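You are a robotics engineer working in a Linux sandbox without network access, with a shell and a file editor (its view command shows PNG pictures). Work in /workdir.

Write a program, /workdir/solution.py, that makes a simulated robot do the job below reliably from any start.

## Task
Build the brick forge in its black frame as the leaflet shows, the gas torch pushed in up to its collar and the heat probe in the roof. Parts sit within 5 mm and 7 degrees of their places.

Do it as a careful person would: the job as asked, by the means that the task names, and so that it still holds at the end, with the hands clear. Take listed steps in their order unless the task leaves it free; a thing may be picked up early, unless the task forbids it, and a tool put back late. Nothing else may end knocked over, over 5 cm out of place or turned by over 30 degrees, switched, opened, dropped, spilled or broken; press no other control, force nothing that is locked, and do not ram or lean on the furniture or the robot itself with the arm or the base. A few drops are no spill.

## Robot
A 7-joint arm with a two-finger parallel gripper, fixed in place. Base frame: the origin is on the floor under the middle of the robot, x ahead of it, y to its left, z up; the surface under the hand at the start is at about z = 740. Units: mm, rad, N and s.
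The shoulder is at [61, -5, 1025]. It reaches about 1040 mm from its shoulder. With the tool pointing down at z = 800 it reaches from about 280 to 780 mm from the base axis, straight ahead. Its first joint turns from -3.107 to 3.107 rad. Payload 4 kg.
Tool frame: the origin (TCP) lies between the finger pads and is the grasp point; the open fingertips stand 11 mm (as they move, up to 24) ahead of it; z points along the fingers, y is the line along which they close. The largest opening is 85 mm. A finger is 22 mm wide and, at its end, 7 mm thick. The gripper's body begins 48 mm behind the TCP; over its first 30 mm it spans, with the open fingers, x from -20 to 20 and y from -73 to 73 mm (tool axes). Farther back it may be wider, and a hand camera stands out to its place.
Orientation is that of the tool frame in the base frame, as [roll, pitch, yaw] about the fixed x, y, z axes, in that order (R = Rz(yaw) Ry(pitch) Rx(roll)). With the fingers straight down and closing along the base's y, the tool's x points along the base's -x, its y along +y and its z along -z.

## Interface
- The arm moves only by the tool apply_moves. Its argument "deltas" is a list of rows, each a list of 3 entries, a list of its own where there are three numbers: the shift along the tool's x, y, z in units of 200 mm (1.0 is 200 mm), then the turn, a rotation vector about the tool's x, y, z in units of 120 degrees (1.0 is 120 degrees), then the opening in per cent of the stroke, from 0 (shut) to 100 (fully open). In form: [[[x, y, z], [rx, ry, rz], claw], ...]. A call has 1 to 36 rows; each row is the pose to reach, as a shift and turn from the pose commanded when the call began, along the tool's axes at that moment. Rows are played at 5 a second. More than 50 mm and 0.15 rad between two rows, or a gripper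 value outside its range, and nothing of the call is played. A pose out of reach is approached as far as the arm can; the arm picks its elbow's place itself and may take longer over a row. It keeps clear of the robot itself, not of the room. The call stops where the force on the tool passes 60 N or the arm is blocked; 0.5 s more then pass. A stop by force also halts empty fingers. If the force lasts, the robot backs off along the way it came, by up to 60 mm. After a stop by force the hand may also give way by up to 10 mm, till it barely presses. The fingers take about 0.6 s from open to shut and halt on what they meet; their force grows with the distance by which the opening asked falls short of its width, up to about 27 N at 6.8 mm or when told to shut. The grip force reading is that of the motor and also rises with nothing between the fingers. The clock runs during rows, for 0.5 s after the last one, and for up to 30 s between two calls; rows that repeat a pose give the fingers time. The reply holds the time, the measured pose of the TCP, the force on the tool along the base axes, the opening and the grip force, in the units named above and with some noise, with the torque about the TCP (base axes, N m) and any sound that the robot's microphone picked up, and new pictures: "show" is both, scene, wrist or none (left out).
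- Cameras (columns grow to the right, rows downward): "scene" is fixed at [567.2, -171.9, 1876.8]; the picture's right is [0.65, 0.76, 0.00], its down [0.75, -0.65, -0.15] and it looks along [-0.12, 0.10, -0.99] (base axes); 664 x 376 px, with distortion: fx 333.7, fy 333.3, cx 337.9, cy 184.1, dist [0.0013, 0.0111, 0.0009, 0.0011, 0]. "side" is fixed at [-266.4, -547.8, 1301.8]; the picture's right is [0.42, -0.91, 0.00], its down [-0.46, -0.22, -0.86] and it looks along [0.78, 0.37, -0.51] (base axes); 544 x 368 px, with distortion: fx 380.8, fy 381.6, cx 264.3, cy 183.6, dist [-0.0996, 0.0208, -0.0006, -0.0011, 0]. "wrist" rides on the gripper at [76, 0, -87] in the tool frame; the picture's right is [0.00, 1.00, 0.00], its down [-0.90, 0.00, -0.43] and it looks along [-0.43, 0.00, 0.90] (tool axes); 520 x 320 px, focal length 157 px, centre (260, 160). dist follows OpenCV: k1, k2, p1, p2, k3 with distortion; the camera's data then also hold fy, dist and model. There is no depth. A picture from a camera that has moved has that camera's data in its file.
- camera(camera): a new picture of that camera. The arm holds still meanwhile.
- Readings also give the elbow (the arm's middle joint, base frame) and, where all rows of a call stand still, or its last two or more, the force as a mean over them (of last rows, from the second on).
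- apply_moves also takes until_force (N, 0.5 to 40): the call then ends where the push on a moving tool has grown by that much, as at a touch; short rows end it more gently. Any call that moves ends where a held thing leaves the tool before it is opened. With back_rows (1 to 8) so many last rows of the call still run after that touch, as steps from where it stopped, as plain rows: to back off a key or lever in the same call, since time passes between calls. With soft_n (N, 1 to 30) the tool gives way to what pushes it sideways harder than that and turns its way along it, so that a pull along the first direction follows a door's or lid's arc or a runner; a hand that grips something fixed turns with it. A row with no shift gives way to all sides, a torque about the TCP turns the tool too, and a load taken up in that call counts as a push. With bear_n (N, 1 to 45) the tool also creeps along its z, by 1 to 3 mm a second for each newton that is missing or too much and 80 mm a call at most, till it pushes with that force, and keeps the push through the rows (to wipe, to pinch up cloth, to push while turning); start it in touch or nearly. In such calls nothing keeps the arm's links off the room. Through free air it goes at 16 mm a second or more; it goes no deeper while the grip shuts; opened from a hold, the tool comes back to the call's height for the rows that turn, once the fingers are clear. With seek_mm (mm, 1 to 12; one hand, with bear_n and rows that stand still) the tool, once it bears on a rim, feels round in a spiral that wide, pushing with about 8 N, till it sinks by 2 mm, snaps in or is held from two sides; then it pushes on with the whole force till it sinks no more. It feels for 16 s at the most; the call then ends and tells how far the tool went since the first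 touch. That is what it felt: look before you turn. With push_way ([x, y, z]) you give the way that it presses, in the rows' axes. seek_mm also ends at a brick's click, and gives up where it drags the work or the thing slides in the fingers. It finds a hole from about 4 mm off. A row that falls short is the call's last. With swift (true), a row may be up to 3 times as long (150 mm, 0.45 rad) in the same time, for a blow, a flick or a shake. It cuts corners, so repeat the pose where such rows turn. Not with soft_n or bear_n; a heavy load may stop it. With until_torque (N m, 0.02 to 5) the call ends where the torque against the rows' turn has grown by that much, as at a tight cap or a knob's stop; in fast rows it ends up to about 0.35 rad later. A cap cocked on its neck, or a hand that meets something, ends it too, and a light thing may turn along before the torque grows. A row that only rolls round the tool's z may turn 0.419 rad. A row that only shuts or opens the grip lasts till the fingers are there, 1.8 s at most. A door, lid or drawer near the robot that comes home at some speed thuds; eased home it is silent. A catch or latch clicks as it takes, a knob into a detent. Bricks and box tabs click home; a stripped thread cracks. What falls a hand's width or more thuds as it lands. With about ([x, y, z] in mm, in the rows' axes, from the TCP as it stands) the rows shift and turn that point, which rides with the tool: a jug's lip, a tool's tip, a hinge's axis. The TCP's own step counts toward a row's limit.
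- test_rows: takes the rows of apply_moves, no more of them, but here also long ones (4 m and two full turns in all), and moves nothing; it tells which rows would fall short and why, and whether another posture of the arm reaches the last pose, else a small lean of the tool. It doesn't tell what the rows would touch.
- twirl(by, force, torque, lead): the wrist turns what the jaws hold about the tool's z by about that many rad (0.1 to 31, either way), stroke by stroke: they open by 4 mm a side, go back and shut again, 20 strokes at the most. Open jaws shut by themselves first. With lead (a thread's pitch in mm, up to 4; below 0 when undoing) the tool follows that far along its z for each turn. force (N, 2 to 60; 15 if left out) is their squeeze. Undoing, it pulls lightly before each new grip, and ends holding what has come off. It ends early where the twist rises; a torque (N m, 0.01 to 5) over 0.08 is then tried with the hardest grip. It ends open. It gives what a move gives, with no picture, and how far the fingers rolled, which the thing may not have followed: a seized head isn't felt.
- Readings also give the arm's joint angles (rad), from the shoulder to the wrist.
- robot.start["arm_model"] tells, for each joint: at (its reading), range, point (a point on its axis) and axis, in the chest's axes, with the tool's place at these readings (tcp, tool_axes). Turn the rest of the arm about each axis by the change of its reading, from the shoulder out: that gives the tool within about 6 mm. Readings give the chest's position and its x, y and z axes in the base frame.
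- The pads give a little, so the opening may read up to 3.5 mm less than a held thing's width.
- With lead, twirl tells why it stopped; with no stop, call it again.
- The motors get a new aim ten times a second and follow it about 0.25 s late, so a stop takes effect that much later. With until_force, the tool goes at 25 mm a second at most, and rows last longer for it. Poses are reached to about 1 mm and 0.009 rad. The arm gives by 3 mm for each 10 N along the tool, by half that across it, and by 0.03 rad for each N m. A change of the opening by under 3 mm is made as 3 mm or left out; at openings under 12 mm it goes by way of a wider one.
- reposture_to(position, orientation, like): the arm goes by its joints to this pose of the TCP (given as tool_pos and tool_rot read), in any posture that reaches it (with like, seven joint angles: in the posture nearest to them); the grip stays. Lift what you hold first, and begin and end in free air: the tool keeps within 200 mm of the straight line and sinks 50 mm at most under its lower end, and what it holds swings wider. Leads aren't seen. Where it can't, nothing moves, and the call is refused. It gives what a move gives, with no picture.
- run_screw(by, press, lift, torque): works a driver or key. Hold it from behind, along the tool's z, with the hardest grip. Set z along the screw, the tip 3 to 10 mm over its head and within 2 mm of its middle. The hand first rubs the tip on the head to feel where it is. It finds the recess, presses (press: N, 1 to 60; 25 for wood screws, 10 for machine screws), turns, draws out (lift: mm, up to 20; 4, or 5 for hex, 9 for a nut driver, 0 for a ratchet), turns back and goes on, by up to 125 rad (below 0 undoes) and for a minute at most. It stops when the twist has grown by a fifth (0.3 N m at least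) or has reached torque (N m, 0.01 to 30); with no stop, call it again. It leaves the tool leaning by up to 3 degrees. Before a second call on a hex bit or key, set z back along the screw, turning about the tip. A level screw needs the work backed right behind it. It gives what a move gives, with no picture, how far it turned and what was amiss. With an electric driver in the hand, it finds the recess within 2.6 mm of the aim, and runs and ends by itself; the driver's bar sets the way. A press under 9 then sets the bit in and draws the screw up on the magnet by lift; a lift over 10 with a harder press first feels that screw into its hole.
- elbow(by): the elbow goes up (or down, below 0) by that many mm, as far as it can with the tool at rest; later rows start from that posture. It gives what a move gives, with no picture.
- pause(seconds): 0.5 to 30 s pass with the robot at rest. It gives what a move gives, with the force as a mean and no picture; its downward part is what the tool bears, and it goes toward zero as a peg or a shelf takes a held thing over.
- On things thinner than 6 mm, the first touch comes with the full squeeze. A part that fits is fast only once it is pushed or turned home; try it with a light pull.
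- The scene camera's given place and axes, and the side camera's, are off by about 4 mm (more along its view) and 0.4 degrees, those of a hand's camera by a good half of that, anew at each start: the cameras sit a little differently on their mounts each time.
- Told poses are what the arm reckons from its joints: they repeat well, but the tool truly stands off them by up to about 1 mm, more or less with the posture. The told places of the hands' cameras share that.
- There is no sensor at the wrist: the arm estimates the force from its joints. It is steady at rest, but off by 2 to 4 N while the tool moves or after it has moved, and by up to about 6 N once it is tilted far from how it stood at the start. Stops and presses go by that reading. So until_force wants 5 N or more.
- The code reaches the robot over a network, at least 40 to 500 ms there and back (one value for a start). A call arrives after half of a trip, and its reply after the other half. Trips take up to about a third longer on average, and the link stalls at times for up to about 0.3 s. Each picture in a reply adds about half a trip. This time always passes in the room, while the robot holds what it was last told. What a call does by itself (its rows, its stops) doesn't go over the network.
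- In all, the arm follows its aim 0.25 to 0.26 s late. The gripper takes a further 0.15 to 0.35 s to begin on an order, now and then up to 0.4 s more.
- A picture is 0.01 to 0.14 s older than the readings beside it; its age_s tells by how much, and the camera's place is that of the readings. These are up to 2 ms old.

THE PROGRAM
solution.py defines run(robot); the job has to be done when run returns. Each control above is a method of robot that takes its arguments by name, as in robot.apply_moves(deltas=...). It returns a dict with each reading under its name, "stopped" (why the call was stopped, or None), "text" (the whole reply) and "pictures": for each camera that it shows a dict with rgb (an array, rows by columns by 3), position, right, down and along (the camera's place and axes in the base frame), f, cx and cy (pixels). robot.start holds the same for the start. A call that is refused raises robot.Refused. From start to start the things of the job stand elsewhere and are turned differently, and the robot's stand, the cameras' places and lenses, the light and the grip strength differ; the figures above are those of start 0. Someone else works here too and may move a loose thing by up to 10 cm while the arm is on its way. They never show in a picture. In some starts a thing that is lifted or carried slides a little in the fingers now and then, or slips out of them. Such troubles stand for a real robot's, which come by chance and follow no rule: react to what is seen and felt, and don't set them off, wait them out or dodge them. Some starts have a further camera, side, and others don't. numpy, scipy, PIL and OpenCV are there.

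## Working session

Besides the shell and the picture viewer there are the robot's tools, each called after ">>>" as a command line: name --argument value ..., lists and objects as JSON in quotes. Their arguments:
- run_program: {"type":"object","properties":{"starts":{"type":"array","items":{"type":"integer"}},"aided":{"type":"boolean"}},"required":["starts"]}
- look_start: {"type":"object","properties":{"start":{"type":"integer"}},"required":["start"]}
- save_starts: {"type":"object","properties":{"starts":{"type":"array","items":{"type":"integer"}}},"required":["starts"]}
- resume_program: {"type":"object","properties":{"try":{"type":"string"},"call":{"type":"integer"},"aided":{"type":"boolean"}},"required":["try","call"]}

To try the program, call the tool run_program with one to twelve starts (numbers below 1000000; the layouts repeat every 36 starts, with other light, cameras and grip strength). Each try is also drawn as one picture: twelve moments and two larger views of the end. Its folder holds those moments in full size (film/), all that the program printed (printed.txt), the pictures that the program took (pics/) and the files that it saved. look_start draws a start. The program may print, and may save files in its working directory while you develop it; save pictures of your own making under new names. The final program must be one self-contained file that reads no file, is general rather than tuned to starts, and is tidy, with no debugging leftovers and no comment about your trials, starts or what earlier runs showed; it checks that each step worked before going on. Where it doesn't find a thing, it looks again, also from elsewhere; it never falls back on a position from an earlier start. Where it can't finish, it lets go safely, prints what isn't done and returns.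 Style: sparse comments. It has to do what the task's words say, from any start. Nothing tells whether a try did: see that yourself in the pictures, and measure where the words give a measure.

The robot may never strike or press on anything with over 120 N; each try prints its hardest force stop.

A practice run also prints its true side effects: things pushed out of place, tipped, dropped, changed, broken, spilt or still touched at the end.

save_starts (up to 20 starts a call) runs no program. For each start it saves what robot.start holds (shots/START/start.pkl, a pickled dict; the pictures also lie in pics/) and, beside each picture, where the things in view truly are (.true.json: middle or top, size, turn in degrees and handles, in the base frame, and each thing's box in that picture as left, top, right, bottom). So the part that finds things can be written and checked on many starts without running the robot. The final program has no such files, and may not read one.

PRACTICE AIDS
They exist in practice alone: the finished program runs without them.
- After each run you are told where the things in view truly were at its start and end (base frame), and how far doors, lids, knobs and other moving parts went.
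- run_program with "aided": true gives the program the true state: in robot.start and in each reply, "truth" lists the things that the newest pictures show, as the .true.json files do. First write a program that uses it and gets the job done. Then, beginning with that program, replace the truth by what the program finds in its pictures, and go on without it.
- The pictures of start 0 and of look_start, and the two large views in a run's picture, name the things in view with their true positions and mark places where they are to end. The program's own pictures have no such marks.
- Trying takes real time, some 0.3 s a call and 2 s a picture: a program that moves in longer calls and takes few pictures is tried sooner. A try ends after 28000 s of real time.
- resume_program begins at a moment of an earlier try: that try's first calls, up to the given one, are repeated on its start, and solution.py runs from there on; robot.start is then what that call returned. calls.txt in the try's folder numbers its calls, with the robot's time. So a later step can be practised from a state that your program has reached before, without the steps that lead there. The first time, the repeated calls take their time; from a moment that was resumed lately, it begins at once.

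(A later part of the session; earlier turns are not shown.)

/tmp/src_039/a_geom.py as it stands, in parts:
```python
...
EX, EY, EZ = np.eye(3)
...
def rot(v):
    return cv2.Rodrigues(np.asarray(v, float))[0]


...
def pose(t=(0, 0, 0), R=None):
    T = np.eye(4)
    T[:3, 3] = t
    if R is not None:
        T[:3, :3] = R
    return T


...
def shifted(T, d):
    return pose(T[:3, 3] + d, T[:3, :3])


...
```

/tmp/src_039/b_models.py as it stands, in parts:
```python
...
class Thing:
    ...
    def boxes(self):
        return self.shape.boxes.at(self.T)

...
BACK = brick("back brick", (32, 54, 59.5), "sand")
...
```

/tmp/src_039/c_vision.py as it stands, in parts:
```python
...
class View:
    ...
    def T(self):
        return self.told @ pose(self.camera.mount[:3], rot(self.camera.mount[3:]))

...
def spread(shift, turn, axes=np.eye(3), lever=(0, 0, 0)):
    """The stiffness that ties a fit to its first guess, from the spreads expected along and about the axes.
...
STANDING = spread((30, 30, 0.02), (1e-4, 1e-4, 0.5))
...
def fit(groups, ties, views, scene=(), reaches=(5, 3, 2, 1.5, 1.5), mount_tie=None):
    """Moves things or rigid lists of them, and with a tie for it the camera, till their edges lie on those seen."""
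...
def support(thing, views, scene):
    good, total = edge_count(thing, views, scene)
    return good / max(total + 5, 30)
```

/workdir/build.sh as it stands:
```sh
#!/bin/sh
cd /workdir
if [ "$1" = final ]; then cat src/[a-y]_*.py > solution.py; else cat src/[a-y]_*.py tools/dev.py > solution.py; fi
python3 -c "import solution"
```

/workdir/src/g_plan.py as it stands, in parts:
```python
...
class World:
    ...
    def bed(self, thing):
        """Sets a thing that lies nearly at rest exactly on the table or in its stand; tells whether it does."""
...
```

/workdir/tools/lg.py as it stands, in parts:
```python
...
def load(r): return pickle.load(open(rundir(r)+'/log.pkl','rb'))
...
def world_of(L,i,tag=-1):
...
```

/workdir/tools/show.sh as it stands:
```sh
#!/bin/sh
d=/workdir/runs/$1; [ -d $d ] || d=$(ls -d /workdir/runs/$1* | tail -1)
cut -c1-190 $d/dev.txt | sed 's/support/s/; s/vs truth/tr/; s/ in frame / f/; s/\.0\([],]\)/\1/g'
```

```bash
cd /workdir/tools; ./show.sh 041_start186 | cut -c1-200 | head -50
```

```text
  #0 ERROR hearth slab mean [-0.1,-0.4,-0.7] max [0.2,0.5,1.1] tr [-1.3,-1.3,-0.6] tilt 0
  #0 ERROR plain wall mean [0.3,0.8,-0.1] max [0.6,0.9,0.6] tr [-0.3,-0.7,-0.5] tilt 0
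  #0 ERROR drilled wall mean [0.7,-1.1,0.3] max [0.9,1.2,0.6] tr [0.1,-0.7,-0.1] tilt 0
  #0 ERROR back brick mean [0.5,-0.1,-0.1] max [0.6,0.3,0.2] tr [-0.7,-0.3,-0.3] tilt 0
  #0 ERROR back roof brick mean [1.1,-0.1,0.1] max [1.1,0.2,0.5] tr [-0,-0.5,-0.3] tilt 0
  #0 ERROR front roof brick mean [-1.1,0,-0.1] max [1.2,0,0.1] tr [-1.2,-0.6,-0.5] tilt 0
  #0 ERROR drilled roof brick mean [0.1,0.7,0.2] max [0.5,0.9,0.4] tr [-1,0.6,-0.2] tilt 0
  #0 ERROR gas torch mean [0.1,0.8,0.2] max [0.2,0.8,0.6] tr [-0.6,0.2,0.3] tilt 22
  #0 ERROR heat probe mean [0.1,-0.3,0.1] max [0.1,0.3,0.1] tr [0.3,-0.5,0.1] tilt 0
MOVE door brick -> aside cost 1.3 width 82.0 open 85 G [-6,-18,-0] z [0.14,0.12,-0.98] real 929
  #1 confirm door brick [403.7,269.4,785.4] moved [-0.2,0.3,-0.2] s 0.86 colour 0.96 tr [-1.3,0.4,0.4] tilt 90
  #2 held door brick shift [0,-0,-0] turn [0,-0,0] s 0.00 tr [-0.7,-1.2,0.4] tilt 90 f[-98.5,-6.4,45.3]
TROUBLE the door brick is not between the fingers as it should be
PLACED 0.41 0.70 0.59 0.00 0.88 0.86 0.89 0.78 0.78
  ANYWHERE door brick
STOCK False 1 ['leafl', 'probe', 'torch', 'clutt', 'clutt'] holes crown
  ANYWHERE door brick
STOCK False 1 ['leafl', 'probe', 'torch', 'clutt', 'clutt'] holes crown
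MOVE door brick -> aside cost 1.3 width 82.0 open 85 G [-6,-18,-0] z [0.15,0.12,-0.98] real 1065
  #16 confirm door brick [403.7,269.3,785.1] moved [-0.6,0.5,-0.3] s 0.86 colour 0.93 tr [-1.3,-0.7,0.1] tilt 90
  #17 held door brick shift [-0.2,0.3,-1.3] turn [-0,12,-1] s 0.86 tr [-1.1,-0.5,-1.2] tilt 90 f[-98.3,-5.6,118.7]
  #18 held door brick shift [-0.3,0.1,1.4] turn [-0,-28,0] s 0.90 tr [-0.7,-0.9,-0.2] tilt 89 f[-80.7,251.9,121.7]
   t1255 play 1 jaws 0/82.0 [6] off [-0.2,-0,2.2] [-1,3,3] F [-0,-1,-1] stopped in row 1: the force on the tool changed by as much a 
MOVE door brick -> aside cost 1.0 width 32.0 open 58 G [0,-14,6] z [0.55,0.25,-0.8] real 1131
  #19 confirm door brick [234.3,463.8,760] moved [0.3,-0.4,-0] s 0.94 colour 0.97 tr [-0.7,-1.2,-0] tilt 90
  #20 held door brick shift [0.5,0.3,0.6] turn [1,-23,1] s 0.78 tr [-0.6,-0.9,0.7] tilt 90 f[-81.3,251.1,20.6]
   t1278 play 8 jaws 0/32.0  off [0.1,-0.5,0.8] [2,-1,1] F [-2,4,-6]  
  #21 held door brick shift [-0.5,-0.1,-0.8] turn [-0,17,-1] s 0.86 tr [-0.8,-1.1,-0.5] tilt 90 f[-81.6,251.1,119.4]
  #22 held door brick shift [0.5,0.3,-0.3] turn [1,0,1] s 0.86 tr [-0.6,0.6,-0.7] tilt 179 f[-80.3,270.6,140.3]
MOVE door brick -> left door cost 1.0 width 40.0 open 66 G [7,0,43] z [0.04,0.11,-0.99] real 1177
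  #23 confirm door brick [220.6,476.6,781] moved [-0.7,-0.3,-0] s 0.88 colour 0.97 tr [-0.4,-0.4,-0] tilt 180
  #24 held door brick shift [0.3,0.6,-0] turn [-1,5,1] s 0.91 tr [-1.3,-0.6,-0.1] tilt 180 f[-82.3,270.9,40.8]
  #25 held door brick shift [0.4,0.5,0.1] turn [-0,-1,1] s 0.90 tr [-0.9,-0.7,-0.4] tilt 180 f[-82.1,270.6,140.5]
  #26 held door brick shift [-0,-0.2,-0.2] turn [1,-1,-1] s 0.89 tr [-1.5,0.2,-0.6] tilt 180 f[-104.5,41.1,84.3]
  #26 forge [-0.38,0.04,0.01] -0.3
  #27 held door brick shift [-0,0,-0.1] turn [0,-0,-0] s 0.33 tr [-1.7,-0.2,-0.2] tilt 180 f[-96.8,41.6,54.7]
  #27 ERROR left door mean [0.2,1.1,-0.3] max [0.3,1.1,0.4] tr [-1.7,-0.2,-0.2] tilt 180
  #28 ERROR left door mean [0.1,0.9,0] max [0.1,0.9,0] tr [-1.7,-0.4,0.1] tilt 180
  #28 ERROR left door mean [0.1,0.9,0] max [0.1,0.9,0] tr [-1.7,-0.4,0.1] tilt 180
TROUBLE the right door is not in sight
PLACED 0.74 0.66 0.61 0.00 0.93 0.85 0.94 0.88 0.79 0.91
  ANYWHERE door brick
STOCK False 0 ['leafl', 'probe', 'torch', 'clutt', 'clutt'] holes crown
  ANYWHERE door brick
STOCK False 0 ['leafl', 'probe', 'torch', 'clutt', 'clutt'] holes crown
TROUBLE the right door is not in sight
  ANYWHERE door brick
STOCK False 0 ['leafl', 'probe', 'torch', 'clutt', 'clutt'] holes crown
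  ANYWHERE door brick
STOCK False 0 ['leafl', 'probe', 'torch', 'clutt', 'clutt'] holes crown
```

```bash
cd /workdir; ./build.sh; awk 'length>120' src/*.py
```

```text
(no output)
```

>>> run_program --starts '[200,201,202,203,204,205,206,207,208,209,210,211]' --aided true

```text
start 200: the program ran to its end; ended at 706 s after 399 calls; force stops 0; side effects: none; picture: runs/042_start200/film.png
truly, at the start (base frame, mm): hearth slab middle [580.0, 476.0, 751.0], turned 136.0 degrees; plain wall brick middle [381.0, 330.0, 778.0], turned 6.0 degrees; drilled wall brick middle [558.0, 646.0, 778.0], turned -51.0 degrees; back brick middle [710.0, 328.0, 770.0], turned 168.0 degrees; roof brick middle [413.0, 516.0, 756.0], turned 21.0 degrees; door brick middle [358.0, 137.0, 781.0], turned 157.0 degrees; roof brick middle [443.0, 18.0, 756.0], turned -173.0 degrees; door brick middle [679.0, 245.0, 781.0], turned -120.0 degrees; drilled roof brick middle [702.0, -123.0, 766.0], turned 123.0 degrees; gas torch middle [732.0, 75.0, 759.0], turned -81.0 degrees; heat probe middle [479.0, 135.0, 750.0], turned 108.0 degrees
truly, at the end (base frame, mm): hearth slab middle [576.0, 260.0, 765.0], turned 90.0 degrees; plain wall brick middle [576.0, 306.0, 798.0], turned 90.0 degrees; drilled wall brick middle [576.0, 215.0, 798.0], turned -90.0 degrees; back brick middle [636.0, 260.0, 806.0], turned -90.0 degrees; roof brick middle [523.0, 260.0, 852.0], turned 90.0 degrees; door brick middle [478.0, 301.0, 795.0], turned -90.0 degrees; roof brick middle [628.0, 260.0, 852.0], turned -90.0 degrees; door brick middle [479.0, 220.0, 795.0], turned 90.0 degrees; drilled roof brick middle [576.0, 260.0, 862.0], turned -90.0 degrees;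 gas torch middle [576.0, 139.0, 798.0], turned -91.0 degrees; heat probe middle [577.0, 260.0, 868.0], turned 148.0 degrees
gas torch: something new lies near the gas torch
the forge is built

start 201: the program ran to its end; ended at 1072 s after 579 calls; force stops 0; side effects: none; picture: runs/042_start201/film.png
truly, at the start (base frame, mm): hearth slab middle [690.0, 294.0, 751.0], turned 179.0 degrees; plain wall brick middle [536.0, 337.0, 778.0], turned -58.0 degrees; drilled wall brick middle [676.0, 555.0, 778.0], turned -10.0 degrees; back brick middle [416.0, 295.0, 770.0], turned 83.0 degrees; roof brick middle [474.0, 451.0, 756.0], turned 3.0 degrees; door brick middle [640.0, 78.0, 781.0], turned -5.0 degrees; roof brick middle [367.0, -235.0, 756.0], turned 82.0 degrees; door brick middle [395.0, -13.0, 781.0], turned 129.0 degrees; drilled roof brick middle [679.0, -51.0, 766.0], turned 103.0 degrees; gas torch middle [528.0, -246.0, 759.0], turned -154.0 degrees; heat probe middle [671.0, -241.0, 750.0], turned -34.0 degrees
truly, at the end (base frame, mm): hearth slab middle [526.0, 160.0, 765.0], turned -90.0 degrees; plain wall brick middle [526.0, 205.0, 798.0], turned -90.0 degrees; drilled wall brick middle [526.0, 117.0, 798.0], turned 90.0 degrees; back brick middle [586.0, 160.0, 806.0], turned -89.0 degrees; roof brick middle [578.0, 161.0, 852.0], turned 90.0 degrees; door brick middle [429.0, 120.0, 795.0], turned -89.0 degrees; roof brick middle [473.0, 160.0, 852.0], turned -90.0 degrees; door brick middle [427.0, 200.0, 795.0], turned -90.0 degrees; drilled roof brick middle [526.0, 160.0, 862.0], turned 90.0 degrees; gas torch middle [526.0, 40.0, 798.0], turned -90.0 degrees; heat probe middle [526.0, 160.0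, 868.0], turned -128.0 degrees; leaflet middle [847.0, 212.0, 873.0], turned -92.0 degrees
back brick: the back brick has slipped out of the fingers
back brick: the back brick does not go into its place
front roof brick: the roof brick has slipped out of the fingers
heat probe: the heat probe has slipped out of the fingers
the forge is built

start 202: the program ran to its end; ended at 755 s after 425 calls; force stops 0; side effects: none; picture: runs/042_start202/film.png
truly, at the start (base frame, mm): hearth slab middle [451.0, 678.0, 751.0], turned 109.0 degrees; plain wall brick middle [583.0, 413.0, 778.0], turned 67.0 degrees; drilled wall brick middle [348.0, 316.0, 778.0], turned 15.0 degrees; back brick middle [630.0, 265.0, 770.0], turned -72.0 degrees; roof brick middle [422.0, 531.0, 756.0], turned 140.0 degrees; door brick middle [538.0, -48.0, 781.0], turned -152.0 degrees; roof brick middle [363.0, 78.0, 756.0], turned -120.0 degrees; door brick middle [660.0, 175.0, 781.0], turned -6.0 degrees; drilled roof brick middle [632.0, -46.0, 766.0], turned -123.0 degrees; gas torch middle [491.0, 104.0, 759.0], turned -81.0 degrees; heat probe middle [547.0, -167.0, 750.0], turned 59.0 degrees
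truly, at the end (base frame, mm): hearth slab middle [526.0, 261.0, 765.0], turned -90.0 degrees; plain wall brick middle [525.0, 306.0, 798.0], turned 90.0 degrees; drilled wall brick middle [524.0, 215.0, 798.0], turned 90.0 degrees; back brick middle [586.0, 260.0, 806.0], turned -90.0 degrees; roof brick middle [472.0, 260.0, 852.0], turned 90.0 degrees; door brick middle [428.0, 220.0, 795.0], turned 90.0 degrees; roof brick middle [578.0, 261.0, 852.0], turned 90.0 degrees; door brick middle [429.0, 300.0, 795.0], turned -90.0 degrees; drilled roof brick middle [526.0, 261.0, 862.0], turned 90.0 degrees; gas torch middle [524.0, 139.0, 798.0], turned -90.0 degrees; heat probe middle [525.0, 260.0, 868.0], turned -97.0 degrees; leaflet middle [808.0, 230.0, 873.0], turned -88.0 degrees
heat probe: the heat probe has slipped out of the fingers
the forge is built

start 203: the program ran to its end; ended at 644 s after 357 calls; force stops 0; side effects: none; picture: runs/042_start203/film.png
truly, at the start (base frame, mm): hearth slab middle [564.0, 287.0, 751.0], turned 93.0 degrees; plain wall brick middle [591.0, 367.0, 778.0], turned 89.0 degrees; drilled wall brick middle [607.0, 516.0, 778.0], turned 164.0 degrees; back brick middle [460.0, 433.0, 770.0], turned -43.0 degrees; roof brick middle [407.0, 228.0, 756.0], turned 85.0 degrees; door brick middle [697.0, 50.0, 781.0], turned 7.0 degrees; roof brick middle [443.0, -305.0, 756.0], turned -103.0 degrees; door brick middle [467.0, -87.0, 781.0], turned 28.0 degrees; drilled roof brick middle [664.0, -222.0, 766.0], turned -86.0 degrees; gas torch middle [545.0, -215.0, 776.0], turned -90.0 degrees; heat probe middle [470.0, -12.0, 750.0], turned -114.0 degrees
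truly, at the end (base frame, mm): hearth slab middle [575.0, 111.0, 765.0], turned 90.0 degrees; plain wall brick middle [575.0, 156.0, 798.0], turned -90.0 degrees; drilled wall brick middle [575.0, 66.0, 798.0], turned -90.0 degrees; back brick middle [636.0, 111.0, 806.0], turned -90.0 degrees; roof brick middle [628.0, 111.0, 852.0], turned 90.0 degrees; door brick middle [478.0, 70.0, 795.0], turned 90.0 degrees; roof brick middle [522.0, 111.0, 852.0], turned -90.0 degrees; door brick middle [478.0, 151.0, 795.0], turned 90.0 degrees; drilled roof brick middle [576.0, 111.0, 862.0], turned 90.0 degrees; gas torch middle [575.0, -10.0, 798.0], turned -90.0 degrees; heat probe middle [575.0, 112.0, 868.0], turned 146.0 degrees; leaflet middle [896.0, 110.0, 873.0], turned -91.0 degrees
the forge is built

start 204: the program ran to its end; ended at 1093 s after 542 calls; force stops 0; side effects: none; picture: runs/042_start204/film.png
truly, at the start (base frame, mm): hearth slab middle [630.0, 293.0, 751.0], turned -79.0 degrees; plain wall brick middle [440.0, 195.0, 778.0], turned -85.0 degrees; drilled wall brick middle [477.0, 467.0, 778.0], turned -87.0 degrees; back brick middle [494.0, -66.0, 770.0], turned 159.0 degrees; roof brick middle [436.0, 290.0, 756.0], turned 162.0 degrees; door brick middle [712.0, -281.0, 781.0], turned -50.0 degrees; roof brick middle [399.0, -41.0, 756.0], turned 82.0 degrees; door brick middle [385.0, -272.0, 781.0], turned 170.0 degrees; drilled roof brick middle [661.0, -176.0, 766.0], turned -85.0 degrees; gas torch middle [597.0, 66.0, 778.0], turned 100.0 degrees; heat probe middle [748.0, 123.0, 750.0], turned 27.0 degrees
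truly, at the end (base frame, mm): hearth slab middle [576.0, 110.0, 765.0], turned -90.0 degrees; plain wall brick middle [576.0, 156.0, 798.0], turned 90.0 degrees; drilled wall brick middle [576.0, 66.0, 798.0], turned 90.0 degrees; back brick middle [636.0, 111.0, 806.0], turned -90.0 degrees; roof brick middle [628.0, 110.0, 852.0], turned -90.0 degrees; door brick middle [479.0, 70.0, 795.0], turned -90.0 degrees; roof brick middle [522.0, 111.0, 852.0], turned -90.0 degrees; door brick middle [479.0, 151.0, 795.0], turned -90.0 degrees; drilled roof brick middle [576.0, 111.0, 862.0], turned 90.0 degrees; gas torch middle [576.0, -11.0, 798.0], turned -90.0 degrees; heat probe middle [576.0, 112.0, 868.0], turned -140.0 degrees; leaflet middle [900.0, 135.0, 873.0], turned -88.0 degrees
back roof brick: the roof brick has slipped out of the fingers
front roof brick: the roof brick has slipped out of the fingers
heat probe: the heat probe has slipped out of the fingers
left door: the door brick has slipped out of the fingers
the forge is built

start 205: the program ran to its end; ended at 738 s after 380 calls; force stops 0; side effects: none; picture: runs/042_start205/film.png
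truly, at the start (base frame, mm): hearth slab middle [380.0, 362.0, 751.0], turned -1.0 degrees; plain wall brick middle [703.0, 300.0, 778.0], turned 70.0 degrees; drilled wall brick middle [658.0, 435.0, 778.0], turned -179.0 degrees; back brick middle [722.0, 120.0, 770.0], turned -179.0 degrees; roof brick middle [523.0, 429.0, 756.0], turned -60.0 degrees; door brick middle [397.0, 183.0, 781.0], turned 15.0 degrees; roof brick middle [437.0, -186.0, 756.0], turned 117.0 degrees; door brick middle [392.0, 86.0, 781.0], turned -129.0 degrees; drilled roof brick middle [724.0, -174.0, 766.0], turned -90.0 degrees; gas torch middle [612.0, -265.0, 759.0], turned -72.0 degrees; heat probe middle [468.0, 0.0, 750.0], turned -135.0 degrees
truly, at the end (base frame, mm): hearth slab middle [576.0, 111.0, 765.0], turned 90.0 degrees; plain wall brick middle [576.0, 156.0, 798.0], turned 90.0 degrees; drilled wall brick middle [576.0, 65.0, 798.0], turned -90.0 degrees; back brick middle [636.0, 111.0, 806.0], turned -90.0 degrees; roof brick middle [628.0, 111.0, 852.0], turned -90.0 degrees; door brick middle [478.0, 151.0, 795.0], turned -91.0 degrees; roof brick middle [523.0, 110.0, 852.0], turned -90.0 degrees; door brick middle [478.0, 70.0, 795.0], turned 91.0 degrees; drilled roof brick middle [576.0, 110.0, 862.0], turned 90.0 degrees; gas torch middle [576.0, -11.0, 798.0], turned -90.0 degrees; heat probe middle [575.0, 110.0, 868.0], turned 149.0 degrees; leaflet middle [901.0, 36.0, 873.0], turned -92.0 degrees
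hearth slab: the fingers did not close on the hearth slab
the forge is built

start 206: the program ran to its end; ended at 651 s after 372 calls; force stops 0; side effects: none; picture: runs/042_start206/film.png
truly, at the start (base frame, mm): hearth slab middle [403.0, 536.0, 751.0], turned 93.0 degrees; plain wall brick middle [246.0, 441.0, 778.0], turned -100.0 degrees; drilled wall brick middle [311.0, 714.0, 778.0], turned 16.0 degrees; back brick middle [269.0, 284.0, 770.0], turned -65.0 degrees; roof brick middle [164.0, 574.0, 756.0], turned 24.0 degrees; door brick middle [472.0, 175.0, 781.0], turned -106.0 degrees; roof brick middle [603.0, 11.0, 756.0], turned 107.0 degrees; door brick middle [363.0, 216.0, 781.0], turned 155.0 degrees; drilled roof brick middle [789.0, 162.0, 766.0], turned -32.0 degrees; gas torch middle [657.0, 225.0, 759.0], turned 49.0 degrees; heat probe middle [499.0, 81.0, 750.0], turned -56.0 degrees
truly, at the end (base frame, mm): hearth slab middle [471.0, 344.0, 765.0], turned 135.0 degrees; plain wall brick middle [438.0, 375.0, 798.0], turned -45.0 degrees; drilled wall brick middle [502.0, 312.0, 798.0], turned 135.0 degrees; back brick middle [513.0, 386.0, 806.0], turned -45.0 degrees; roof brick middle [432.0, 306.0, 852.0], turned -45.0 degrees; door brick middle [431.0, 247.0, 795.0], turned 135.0 degrees; roof brick middle [507.0, 381.0, 852.0], turned 135.0 degrees; door brick middle [373.0, 304.0, 795.0], turned 135.0 degrees; drilled roof brick middle [470.0, 343.0, 862.0], turned 135.0 degrees; gas torch middle [556.0, 258.0, 798.0], turned -45.0 degrees; heat probe middle [470.0, 343.0, 868.0], turned -140.0 degrees; leaflet middle [655.0, 573.0, 873.0], turned -49.0 degrees
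drilled roof brick: the drilled roof brick has slipped out of the fingers
the forge is built

start 207: the program ran to its end; ended at 846 s after 417 calls; force stops 0; side effects: none; picture: runs/042_start207/film.png
truly, at the start (base frame, mm): hearth slab middle [713.0, -79.0, 751.0], turned -100.0 degrees; plain wall brick middle [444.0, 69.0, 778.0], turned 52.0 degrees; drilled wall brick middle [718.0, 150.0, 778.0], turned -28.0 degrees; back brick middle [464.0, -343.0, 770.0], turned -111.0 degrees; roof brick middle [424.0, 206.0, 756.0], turned 163.0 degrees; door brick middle [567.0, -30.0, 781.0], turned 87.0 degrees; roof brick middle [436.0, -433.0, 756.0], turned 7.0 degrees; door brick middle [451.0, -30.0, 781.0], turned -78.0 degrees; drilled roof brick middle [704.0, -452.0, 766.0], turned -154.0 degrees; gas torch middle [545.0, -515.0, 776.0], turned -90.0 degrees; heat probe middle [553.0, -325.0, 753.0], turned 111.0 degrees
truly, at the end (base frame, mm): hearth slab middle [576.0, -189.0, 765.0], turned -90.0 degrees; plain wall brick middle [576.0, -144.0, 798.0], turned 90.0 degrees; drilled wall brick middle [576.0, -235.0, 798.0], turned 90.0 degrees; back brick middle [636.0, -189.0, 806.0], turned 90.0 degrees; roof brick middle [522.0, -190.0, 852.0], turned -90.0 degrees; door brick middle [478.0, -230.0, 795.0], turned -90.0 degrees; roof brick middle [628.0, -189.0, 852.0], turned -90.0 degrees; door brick middle [478.0, -149.0, 795.0], turned 90.0 degrees; drilled roof brick middle [575.0, -189.0, 862.0], turned -90.0 degrees; gas torch middle [576.0, -311.0, 798.0], turned -90.0 degrees; heat probe middle [575.0, -190.0, 868.0], turned -35.0 degrees; leaflet middle [909.0, -210.0, 873.0], turned -90.0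 degrees
back brick: the back brick is not where it was
the forge is built

start 208: the program ran to its end; ended at 609 s after 355 calls; force stops 0; side effects: none; picture: runs/042_start208/film.png
truly, at the start (base frame, mm): hearth slab middle [569.0, 255.0, 751.0], turned 87.0 degrees; plain wall brick middle [721.0, 373.0, 778.0], turned -110.0 degrees; drilled wall brick middle [481.0, 531.0, 778.0], turned 100.0 degrees; back brick middle [613.0, 528.0, 770.0], turned 76.0 degrees; roof brick middle [430.0, 411.0, 756.0], turned -133.0 degrees; door brick middle [619.0, -195.0, 781.0], turned -17.0 degrees; roof brick middle [461.0, -252.0, 756.0], turned 121.0 degrees; door brick middle [400.0, -5.0, 781.0], turned -45.0 degrees; drilled roof brick middle [712.0, -217.0, 766.0], turned -65.0 degrees; gas torch middle [724.0, 67.0, 759.0], turned 89.0 degrees; heat probe middle [673.0, 162.0, 750.0], turned 167.0 degrees
truly, at the end (base frame, mm): hearth slab middle [576.0, 110.0, 765.0], turned 90.0 degrees; plain wall brick middle [576.0, 156.0, 798.0], turned -90.0 degrees; drilled wall brick middle [576.0, 67.0, 798.0], turned -90.0 degrees; back brick middle [635.0, 111.0, 806.0], turned 90.0 degrees; roof brick middle [628.0, 111.0, 852.0], turned -90.0 degrees; door brick middle [479.0, 69.0, 795.0], turned 90.0 degrees; roof brick middle [522.0, 110.0, 852.0], turned -90.0 degrees; door brick middle [479.0, 150.0, 795.0], turned 90.0 degrees; drilled roof brick middle [575.0, 111.0, 862.0], turned -90.0 degrees; gas torch middle [575.0, -10.0, 798.0], turned -90.0 degrees; heat probe middle [575.0, 110.0, 868.0], turned -4.0 degrees; leaflet middle [896.0, 67.0, 873.0], turned -96.0 degrees
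front roof brick: the fingers met something on their way to the roof brick
the forge is built

start 209: the program ran to its end; ended at 1091 s after 497 calls; force stops 0; side effects: none; picture: runs/042_start209/film.png
truly, at the start (base frame, mm): hearth slab middle [623.0, 524.0, 751.0], turned -128.0 degrees; plain wall brick middle [533.0, 293.0, 778.0], turned -98.0 degrees; drilled wall brick middle [570.0, 390.0, 778.0], turned 74.0 degrees; back brick middle [278.0, 68.0, 770.0], turned 107.0 degrees; roof brick middle [404.0, 559.0, 756.0], turned 66.0 degrees; door brick middle [278.0, 154.0, 781.0], turned -145.0 degrees; roof brick middle [360.0, -49.0, 756.0], turned 112.0 degrees; door brick middle [399.0, 309.0, 781.0], turned 111.0 degrees; drilled roof brick middle [578.0, -120.0, 766.0], turned 175.0 degrees; gas torch middle [445.0, -165.0, 776.0], turned -90.0 degrees; heat probe middle [632.0, 193.0, 750.0], turned 76.0 degrees
truly, at the end (base frame, mm): hearth slab middle [476.0, 160.0, 765.0], turned -90.0 degrees; plain wall brick middle [475.0, 204.0, 798.0], turned -90.0 degrees; drilled wall brick middle [476.0, 114.0, 798.0], turned 90.0 degrees; back brick middle [535.0, 160.0, 806.0], turned -90.0 degrees; roof brick middle [422.0, 161.0, 852.0], turned 90.0 degrees; door brick middle [379.0, 120.0, 795.0], turned -90.0 degrees; roof brick middle [527.0, 160.0, 852.0], turned 90.0 degrees; door brick middle [379.0, 202.0, 795.0], turned -90.0 degrees; drilled roof brick middle [475.0, 161.0, 862.0], turned -90.0 degrees; gas torch middle [476.0, 38.0, 798.0], turned -90.0 degrees; heat probe middle [475.0, 162.0, 868.0], turned 169.0 degrees; leaflet middle [809.0, 140.0, 873.0], turned -90.0 degrees
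drilled roof brick: the drilled roof brick has slipped out of the fingers
heat probe: the heat probe has slipped out of the fingers
heat probe: the heat probe has slipped out of the fingers
the forge is built

start 210: the program ran to its end; ended at 610 s after 356 calls; force stops 0; side effects: none; picture: runs/042_start210/film.png
truly, at the start (base frame, mm): hearth slab middle [563.0, 337.0, 751.0], turned -80.0 degrees; plain wall brick middle [337.0, 246.0, 778.0], turned -170.0 degrees; drilled wall brick middle [371.0, 498.0, 778.0], turned -19.0 degrees; back brick middle [658.0, 264.0, 770.0], turned -176.0 degrees; roof brick middle [600.0, 487.0, 756.0], turned -144.0 degrees; door brick middle [670.0, 39.0, 781.0], turned -166.0 degrees; roof brick middle [364.0, -62.0, 756.0], turned -83.0 degrees; door brick middle [328.0, 110.0, 781.0], turned 5.0 degrees; drilled roof brick middle [650.0, -91.0, 766.0], turned 40.0 degrees; gas torch middle [441.0, -261.0, 759.0], turned -158.0 degrees; heat probe middle [672.0, 122.0, 750.0], turned 105.0 degrees
truly, at the end (base frame, mm): hearth slab middle [526.0, 160.0, 765.0], turned -90.0 degrees; plain wall brick middle [525.0, 205.0, 798.0], turned -90.0 degrees; drilled wall brick middle [525.0, 115.0, 798.0], turned -90.0 degrees; back brick middle [585.0, 161.0, 806.0], turned 90.0 degrees; roof brick middle [472.0, 159.0, 852.0], turned 90.0 degrees; door brick middle [428.0, 120.0, 795.0], turned -90.0 degrees; roof brick middle [578.0, 161.0, 852.0], turned 90.0 degrees; door brick middle [429.0, 201.0, 795.0], turned 90.0 degrees; drilled roof brick middle [525.0, 160.0, 862.0], turned 90.0 degrees; gas torch middle [525.0, 39.0, 798.0], turned -90.0 degrees; heat probe middle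 [525.0, 161.0, 868.0], turned -153.0 degrees; leaflet middle [849.0, 128.0, 873.0], turned -88.0 degrees
the forge is built

start 211: the program ran to its end; ended at 603 s after 336 calls; force stops 0; side effects: none; picture: runs/042_start211/film.png
truly, at the start (base frame, mm): hearth slab middle [707.0, 252.0, 751.0], turned -118.0 degrees; plain wall brick middle [469.0, 306.0, 778.0], turned -104.0 degrees; drilled wall brick middle [710.0, 411.0, 778.0], turned 111.0 degrees; back brick middle [505.0, -43.0, 770.0], turned 8.0 degrees; roof brick middle [474.0, 507.0, 756.0], turned 64.0 degrees; door brick middle [699.0, 142.0, 781.0], turned 94.0 degrees; roof brick middle [416.0, -233.0, 756.0], turned 26.0 degrees; door brick middle [714.0, 48.0, 781.0], turned 92.0 degrees; drilled roof brick middle [612.0, -206.0, 766.0], turned 81.0 degrees; gas torch middle [719.0, -248.0, 759.0], turned 75.0 degrees; heat probe middle [588.0, 150.0, 771.0], turned -9.0 degrees
truly, at the end (base frame, mm): hearth slab middle [575.0, 110.0, 765.0], turned -90.0 degrees; plain wall brick middle [576.0, 156.0, 798.0], turned -90.0 degrees; drilled wall brick middle [576.0, 65.0, 798.0], turned 90.0 degrees; back brick middle [636.0, 111.0, 806.0], turned -90.0 degrees; roof brick middle [522.0, 111.0, 852.0], turned 90.0 degrees; door brick middle [479.0, 150.0, 795.0], turned -90.0 degrees; roof brick middle [628.0, 110.0, 852.0], turned -90.0 degrees; door brick middle [479.0, 70.0, 795.0], turned 90.0 degrees; drilled roof brick middle [575.0, 111.0, 862.0], turned 90.0 degrees; gas torch middle [576.0, -11.0, 798.0], turned -90.0 degrees; heat probe middle [575.0, 110.0, 868.0], turned 90.0 degrees; leaflet middle [910.0, 171.0, 873.0], turned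 -89.0 degrees
the forge is built
```

```bash
cd /workdir/tools; ./show.sh 042_start201 | cut -c1-200 | grep -B22 -A12 "does not go" ; echo ======; ./show.sh 042_start205 | cut -c1-200 | grep -B6 -A12 "did not close"; echo =====;  ./show.sh 042_start208 | cut -c1-200 | grep -B5 -A10 "met something"
```

```text
   t322 play 6 jaws 0/31.8 [9] off [-6,-0.1,52.1] [0,4,2] F [2,0,-7] stopped in row 2: the force on the tool changed by as much a 
  #43 held back brick shift [-0.1,-0,0.2] turn [0,2,0] s 0.82 tr [-0.7,-2.7,1] tilt 89 f[54.5,-1.6,118]
  #44 held back brick shift [-0.2,0.1,0] turn [-0,-5,1] s 0.84 tr [-0,-2.7,1.1] tilt 89 f[54.2,-1.7,134.1]
  #44 forge [0.23,-0.17,-0.02] -0.1
   t330 play 6 jaws 0/31.8 [9] off [-6.8,-0.9,59] [2,0,3] F [0,-1,-0] stopped in row 2: the force on the tool changed by as much a 
  #45 held back brick shift [-0.6,-0.1,0.9] turn [-0,30,-0] s 0.74 tr [-0.2,-3.1,0.9] tilt 93 f[53.8,1.1,125]
  #46 held back brick shift [-0.5,-0.1,-0.1] turn [-0,18,-0] s 0.84 tr [-0.1,-3.3,0.7] tilt 93 f[53.9,1.9,133.8]
  #46 forge [0.01,0.14,-0] 0.1
   t338 play 6 jaws 0/31.8 [9] off [-6.2,0.3,59.4] [-1,1,3] F [0,1,1] stopped in row 2: the force on the tool changed by as much a 
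  #47 held back brick shift [-0.5,0.1,0.8] turn [-1,-9,0] s 0.86 tr [-0.1,-3.5,1.7] tilt 90 f[52.9,-0.5,124.8]
  #48 held back brick shift [0,0.2,0.2] turn [-1,15,1] s 0.86 tr [-0.5,-3.7,1.9] tilt 90 f[52.5,-0.6,134]
  #48 forge [0.05,0.08,0] -0.5
   t346 play 6 jaws 0/31.8 [9] off [-5.9,0.1,61] [-3,2,2] F [0,0,1] stopped in row 2: the force on the tool changed by as much a 
  #49 held back brick shift [-0,-0.1,-0.8] turn [-1,6,-0] s 0.83 tr [0,-2.8,1.7] tilt 90 f[55.9,0.3,124.7]
  #50 held back brick shift [-0.1,-0.1,0] turn [-0,-2,-0] s 0.86 tr [-0.3,-3.2,1.7] tilt 90 f[55.6,-0.1,132.8]
  #50 forge [0.04,-0.07,-0] 0.6
   t354 play 6 jaws 0/31.8 [9] off [-5.4,-0.3,58.1] [-4,-2,-5] F [0,0,0] stopped in row 2: the force on the tool changed by as much a 
  #51 held back brick shift [0.2,-0.5,1.1] turn [1,0,-2] s 0.77 tr [-0.3,-2.7,2.7] tilt 90 f[54.5,-2.6,123.7]
  #52 held back brick shift [-0.1,0.3,-0.9] turn [-2,-1,2] s 0.88 tr [-0.5,-2.5,1.4] tilt 90 f[53.4,-2.4,133.4]
  #52 forge [-0.04,0.05,0] -0.5
   t361 play 6 jaws 0/31.8 [9] off [-6.5,0.4,60.3] [-2,0,2] F [-1,0,2] stopped in row 2: the force on the tool changed by as much a 
  #53 held back brick shift [-0.2,0,0.1] turn [-1,2,0] s 0.88 tr [-0.9,-2.9,1.9] tilt 90 f[54,3.1,124.9]
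TROUBLE the back brick does not go into its place
  #54 held back brick shift [1,0.7,-6] turn [-2,-17,3] s 0.79 tr [-2.8,-0.3,2.6] tilt 88 f[-116.5,181.2,123.7]
   t388 play 1 jaws 0/31.8 [6] off [-0.3,0,1.9] [2,-1,-0] F [-0,-0,1] stopped in row 1: the force on the tool changed by as much a 
  #62 ERROR drilled wall mean [0.6,0.3,1.3] max [0.8,0.8,1.6] tr [-0.2,-0.4,0.8] tilt 0
  #62 ERROR plain wall mean [0.5,-0.6,0.6] max [0.7,1.1,0.8] tr [-0.5,-0.3,0] tilt 0
PLACED 0.92 0.98 0.98
  NOT STAYING back brick [408,342,770] 0.51 0.94
STOCK True 8 ['leafl', 'probe', 'torch', 'clutt', 'clutt', 'clutt'] holes crown [[0.02,0.87],[3.83,3.67]]
MOVE back brick -> aside cost 1.0 width 32.0 open 58 G [0,21,6] z [-0.61,-0,-0.8] real 549
  #63 confirm back brick [410.3,341.2,767] moved [0.4,-0,-0] s 0.88 colour 0.89 tr [0.3,-0.8,-0] tilt 90
  #64 held back brick shift [0.6,-0.4,0.3] turn [-0,-29,-2] s 0.82 tr [0.5,-0,0.5] tilt 90 f[-114.2,181.4,27.5]
  #65 held back brick shift [0.1,0,0.2] turn [0,-2,-0] s 0.84 tr [0.5,-0,0.5] tilt 90 f[-114.1,181.4,127.6]
  #66 held back brick shift [-1.3,-0,0.1] turn [-0,27,0] s 0.89 tr [-0.5,0.1,1.1] tilt 178 f[-62.1,182.5,130.2]
======
STOCK True 11 ['leafl', 'probe', 'torch', 'clutt', 'clutt', 'clutt', 'clutt'] holes [0.05,0.5] [0.53,0.43] crown [[0.03,1.13],[1.27,1.89]]
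FRAME [574.5,110.4,740] 0.01 moved [-0.5,0.1,-0] mount [0.1,-0.2,1.2,-3.5,-0.8,-0.8]
STOCK True 11 ['leafl', 'probe', 'torch', 'clutt', 'clutt', 'clutt', 'clutt'] holes [0.04,1.01] [0.53,0.87] crown [[0.04,1.43],[1.26,1.89]]
MOVE hearth slab -> hearth slab cost 0.9 width 55.0 open 81 G [0,0,17] z [0,-0,-1] real 100
  #8 confirm hearth slab [379,363,751] moved [0.1,1.1,0] s 0.87 colour 0.91 tr [-1,1,-0] tilt 0
   t87 play 1 jaws 0/0.0  off [0,0.1,-0.1] [2,-2,3] F [1,-1,1]  
TROUBLE the fingers did not close on the hearth slab
  NOT STAYING hearth slab [379,363,751] 0.03 0.23
STOCK True 11 ['leafl', 'probe', 'torch', 'clutt', 'clutt', 'clutt', 'clutt'] holes [0.04,1.51] [0.53,1.82] crown [[0.03,1.14],[1.36,1.88]]
MOVE hearth slab -> hearth slab cost 0.9 width 55.0 open 81 G [0,0,17] z [0,-0,-1] real 186
  #17 confirm hearth slab [406.9,457.7,751] moved [0.4,-0.1,0] s 0.91 colour 0.95 tr [-0.1,0.7,-0] tilt 0
  #18 held hearth slab shift [-0.1,-0.4,-0.4] turn [1,6,0] s 0.74 tr [-0.1,-0.1,-0.4] tilt 0 f[-167.6,347.5,10.6]
  #19 held hearth slab shift [0,0.3,-0.3] turn [0,-1,-4] s 0.78 tr [-0.7,-0.1,-0.2] tilt 0 f[-167.2,347.5,110.8]
  #20 held hearth slab shift [0.1,0,0.3] turn [0,-2,4] s 0.92 tr [-0.8,0.3,-0.4] tilt 0 f[-3.3,-0.1,73.6]
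  #20 forge [-0.05,0.05,-0.04] 0.7
  #21 held hearth slab shift [0.4,-0.2,0.1] turn [0,8,-1] s 0.91 tr [-0.9,-0.5,-0.4] tilt 0 f[0.6,0,24.6]
  #21 ERROR hearth slab mean [0.6,0,-0.4] max [0.8,0.3,0.9] tr [-0.9,-0.5,-0.4] tilt 0
  #22 ERROR hearth slab mean [-0.2,0.2,-0.2] max [0.4,0.7,0.4] tr [-1.7,-0.3,-0.3] tilt 0
  #22 ERROR hearth slab mean [-0.2,0.2,-0.2] max [0.4,0.7,0.4] tr [-1.7,-0.3,-0.3] tilt 0
=====
  #37 ERROR back roof brick mean [1,0.6,-0.2] max [1.1,0.7,0.4] tr [-1.5,0.5,-0.7] tilt 0
  #37 ERROR back roof brick mean [1,0.6,-0.2] max [1.1,0.7,0.4] tr [-1.5,0.5,-0.7] tilt 0
MOVE roof brick -> front roof brick cost 0.4 width 48.0 open 74 G [0,0,9] z [0,0,-1] real 316
  #38 confirm roof brick [459.8,-250.5,756] moved [0.5,0.8,-0] s 0.83 colour 0.93 tr [-1.2,1.5,-0] tilt 0
   t249 play 7 jaws 74/74.5 [8] off [0.7,-0.9,18.5] [-2,-0,1] F [0,0,-0] stopped in row 7: the force on the tool changed by as much a 
TROUBLE the fingers met something on their way to the roof brick
  NOT STAYING roof brick [460,-250,756] 0.06 0.14
STOCK True 6 ['leafl', 'probe', 'torch', 'clutt', 'clutt', 'clutt'] holes crown [[0.03,1.02],[2.88,2.96]]
MOVE roof brick -> front roof brick cost 0.4 width 48.0 open 74 G [0,0,9] z [-0,0,-1] real 371
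  #47 confirm roof brick [452.3,-172.1,756] moved [0.2,-0,-0] s 0.83 colour 0.98 tr [-0.7,0.9,-0] tilt 0
  #48 held roof brick shift [0.2,-0.3,-0.4] turn [-0,-7,-5] s 0.85 tr [-0.6,0.9,-0.4] tilt 0 f[-122.2,-282.4,15.6]
  #49 held roof brick shift [0.2,0.1,0.1] turn [0,-4,-0] s 0.88 tr [-0.7,0.8,-0.2] tilt 0 f[-122.3,-282.5,115.7]
  #50 held roof brick shift [0.4,0.4,-0.6] turn [0,11,-2] s 0.88 tr [-1.3,1.5,-0.8] tilt 1 f[-47.8,-0.1,137.1]
  #50 forge [-0.13,0.07,0.03] -0.3
  #51 held roof brick shift [-0.1,0.3,0.4] turn [1,4,-1] s 0.84 tr [-1.2,0.7,-0.5] tilt 0 f[-52.5,0.1,111.4]
  #51 ERROR front roof brick mean [-0.5,0.1,-0.1] max [0.8,0.3,0.6] tr [-1.2,0.7,-0.5] tilt 0
```

```bash
cd /workdir/tools; ./show.sh 042_start201 | cut -c1-200 | grep -A14 "back brick has slipped" | head -30; grep -l "back brick does not go" ../runs/*/dev.txt; cat ../src/c_vision.py | sed -n 150,220p
```

```text
TROUBLE the back brick has slipped out of the fingers
PLACED 0.66 0.93 0.91
STOCK True 8 ['leafl', 'probe', 'torch', 'clutt', 'clutt', 'clutt'] holes crown [[0.01,0.82],[3.27,2.94]]
MOVE back brick -> back brick cost 0.4 width 32.0 open 58 G [0,0,25] z [-0,0,-1] real 340
  #37 confirm back brick [436.4,378.1,769.7] moved [-0.6,4,0] s 0.83 colour 0.96 tr [-0.6,1.1,2.7] tilt 90
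  #38 held back brick shift [-0.2,0.4,-2.7] turn [-2,17,1] s 0.70 tr [-0.2,0.8,0] tilt 90 f[-88.1,218.2,27.1]
  #39 held back brick shift [-0.1,-0.6,0.2] turn [2,-5,-2] s 0.84 tr [-0.2,0.8,-0.3] tilt 90 f[-87.1,218.2,126.7]
  #40 held back brick shift [-0.3,0,-4] turn [-0,-12,0] s 0.77 tr [-0.5,-2.1,-0] tilt 89 f[54.1,-1.1,130]
  #40 forge [0.32,-0.04,-0.01] 0.9
   t314 play 6 jaws 0/31.8 [9] off [-6.7,-0.4,54.1] [2,0,2] F [-0,0,0] stopped in row 2: the force on the tool changed by as much a 
  #41 held back brick shift [0.1,-0,0.4] turn [-1,-19,0] s 0.79 tr [0.1,-2,-0.8] tilt 88 f[54.3,-1,119.3]
  #42 held back brick shift [-0.4,-0.1,1] turn [1,-2,-0] s 0.87 tr [-0.2,-2.6,0.8] tilt 88 f[54,-0.5,134.9]
  #42 forge [0.09,-0,-0.01] -0.1
   t322 play 6 jaws 0/31.8 [9] off [-6,-0.1,52.1] [0,4,2] F [2,0,-7] stopped in row 2: the force on the tool changed by as much a 
  #43 held back brick shift [-0.1,-0,0.2] turn [0,2,0] s 0.82 tr [-0.7,-2.7,1] tilt 89 f[54.5,-1.6,118]
../runs/042_start201/dev.txt
    def on_edges(self, P, D, N):
        return (self.misses(P, D, N) < 1).sum()

    def misfit(self, thing, others, about, reach):
        """The edge points' offsets in pixels, their weights, and how they change with the thing and the camera."""
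        P, D, N = self.seen(thing, others)
        if len(P) < 4:
            return np.zeros((0, 12)), np.zeros(0), np.zeros(0)
        offset, contrast, across = self.edges_near(P, D, N, reach)
        uv = self.project(P)[0]
        g = np.column_stack([((self.project(P + 0.1 * e)[0] - uv) * across).sum(1) * 10 for e in np.eye(3)])
        eye, R = self.T[:3, 3], self.T[:3, :3]
        J = np.hstack([g, np.cross(P - about, g), -g @ R, -np.cross(P - eye, g) @ R])
        return J, np.clip(contrast / 0.08 - 0.25, 0, 1) / (1 + (offset / (0.3 * reach)) ** 2), offset


def spread(shift, turn, axes=np.eye(3), lever=(0, 0, 0)):
    """The stiffness that ties a fit to its first guess, from the spreads expected along and about the axes.

    The lever leads from the thing's middle to the point whose shift is meant."""
    A = np.kron(np.eye(2), axes.T)
    A[:3, 3:] = axes.T @ np.cross(np.eye(3), lever).T
    return A.T @ np.diag(np.r_[np.broadcast_to(shift, 3), np.broadcast_to(turn, 3)] ** -2.0) @ A


STANDING = spread((30, 30, 0.02), (1e-4, 1e-4, 0.5))
FREE = spread(15.0, 0.2)


def fit(groups, ties, views, scene=(), reaches=(5, 3, 2, 1.5, 1.5), mount_tie=None):
    """Moves things or rigid lists of them, and with a tie for it the camera, till their edges lie on those seen."""
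    groups = [g if isinstance(g, list) else [g] for g in groups]
    everything = list(dict.fromkeys(itertools.chain(scene, *groups)))
    first = [g[0].T for g in groups]
    mount, n = views[0].camera.mount, 6 * len(groups)
    for reach in reaches:
        H, b = np.zeros((n + 6, n + 6)), np.zeros(n + 6)
        for k, group in enumerate(groups):
            own = slice(6 * k, 6 * k + 6)
            index = np.r_[own, n:n + 6]
            for thing in group:
                others = Boxes.join(o.boxes for o in everything if o is not thing).grown(-0.3)
                for view in views:
                    J, w, offset = view.misfit(thing, others, group[0].at, reach)
                    H[np.ix_(index, index)] += (J.T * w) @ J
                    b[index] += (J.T * w) @ offset
            H[own, own] += ties[k]
            b[own] -= ties[k] @ np.r_[group[0].at - first[k][:3, 3], rotvec(group[0].T[:3, :3] @ first[k][:3, :3].T)]
        if mount_tie is not None:
            H[n:, n:] += mount_tie
            b[n:] -= mount_tie @ mount
            x = np.linalg.solve(H, b)
            mount += x[n:]
        else:
            x = np.linalg.solve(H[:n, :n], b[:n])
        for group, d in zip(groups, x.reshape(-1, 6)):
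            about = group[0].at
            for thing in group:
                thing.T = shifted(turned(thing.T, d[3:], about), d[:3])


def edge_count(thing, views, scene):
    """How many of the thing's edge points lie on an edge in the pictures, and how many are in sight."""
    others = Boxes.join(o.boxes for o in scene if o is not thing).grown(-0.3)
    seen = [view.seen(thing, others) for view in views]
    return sum(view.on_edges(*points) for view, points in zip(views, seen)), sum(len(points[0]) for points in seen)


def support(thing, views, scene):
    good, total = edge_count(thing, views, scene)
    return good / max(total + 5, 30)
```

```bash
cd /workdir/tools; cat > /tmp/t3.py <<'E'
from lg import *
import os,re
res=[]
for d in sorted(glob.glob('/workdir/runs/03[4-9]_start*')+glob.glob('/workdir/runs/04*_start*')):
    if not os.path.exists(d+'/log.pkl'): continue
    dev=open(d+'/dev.txt').read()
    hits=re.findall(r'#(\d+) confirm back brick (\[.*?\]).*?tilt (\d+)',dev)
    if not hits: continue
    L=pickle.load(open(d+'/log.pkl','rb'))
    for i,at,tilt in hits:
        try: w,v,held,n=world_of(L,int(i),'confirm')
        except Exception as e: continue
        t=next((t for t in w.things if t.shape is BACK),None)
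        others=[o for o in w.things if o is not t]
        out=[]
        for a in (0,np.pi/2):
            tw=Thing(BACK,t.T@pose(R=rot(EX*a)))
            k=np.abs(tw.T[2,:3]).argmax()
            tw.T=shifted(tw.T,(np.abs(tw.T[2,:3])-np.abs(t.T[2,:3]))@BACK.boxes.h[0]*EZ)
            tie=STANDING if w.bed(tw) else spread((6,6,0.7),(0.02,0.02,0.1))
            fit([tw],[tie],[v],others,(8,5,3,2,1.5))
            out.append((k,support(tw,[v],others)))
        print(os.path.basename(d),i,'true tilt',tilt,'up',out[0][0],f'{out[0][1]:.2f} rolled {out[1][1]:.2f}','<<<' if out[1][1]>out[0][1]-0.08 else '')
E
python3 - < /tmp/t3.py > /tmp/o3.txt; grep -c . /tmp/o3.txt; grep -v "true tilt 0 up 2.* $" /tmp/o3.txt; awk '{print $(8)-$(10)}' /tmp/o3.txt | sort -n | head -12 | tr '\n' ' '
```

```text
100
034_start65 35 true tilt 53 up 1 0.87 rolled 0.59 
034_start65 50 true tilt 40 up 2 0.85 rolled 0.73 
034_start65 60 true tilt 42 up 2 0.93 rolled 0.35 
035_start87 55 true tilt 90 up 0 0.93 rolled 0.42 
035_start87 59 true tilt 0 up 2 0.80 rolled 0.81 <<<
035_start87 80 true tilt 0 up 2 0.82 rolled 0.78 <<<
035_start96 61 true tilt 90 up 1 0.83 rolled 0.73 
035_start96 65 true tilt 90 up 1 0.92 rolled 0.68 
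036_start113 28 true tilt 0 up 2 0.89 rolled 0.84 <<<
036_start131 137 true tilt 0 up 2 0.93 rolled 0.91 <<<
036_start94 67 true tilt 40 up 2 0.88 rolled 0.18 
036_start94 71 true tilt 0 up 2 0.80 rolled 0.82 <<<
037_start152 26 true tilt 0 up 2 0.81 rolled 0.78 <<<
039_start178 43 true tilt 0 up 2 0.82 rolled 0.81 <<<
039_start187 42 true tilt 0 up 2 0.82 rolled 0.75 <<<
039_start199 39 true tilt 0 up 2 0.88 rolled 0.81 <<<
042_start201 37 true tilt 90 up 2 0.79 rolled 0.88 <<<
042_start201 63 true tilt 90 up 1 0.88 rolled 0.56 
042_start201 67 true tilt 180 up 2 0.92 rolled 0.77 
042_start202 38 true tilt 0 up 2 0.77 rolled 0.77 <<<
-0.09 -0.02 -0.01 0 0.01 0.02 0.03 0.04 0.05 0.07 0.07 0.08 
```

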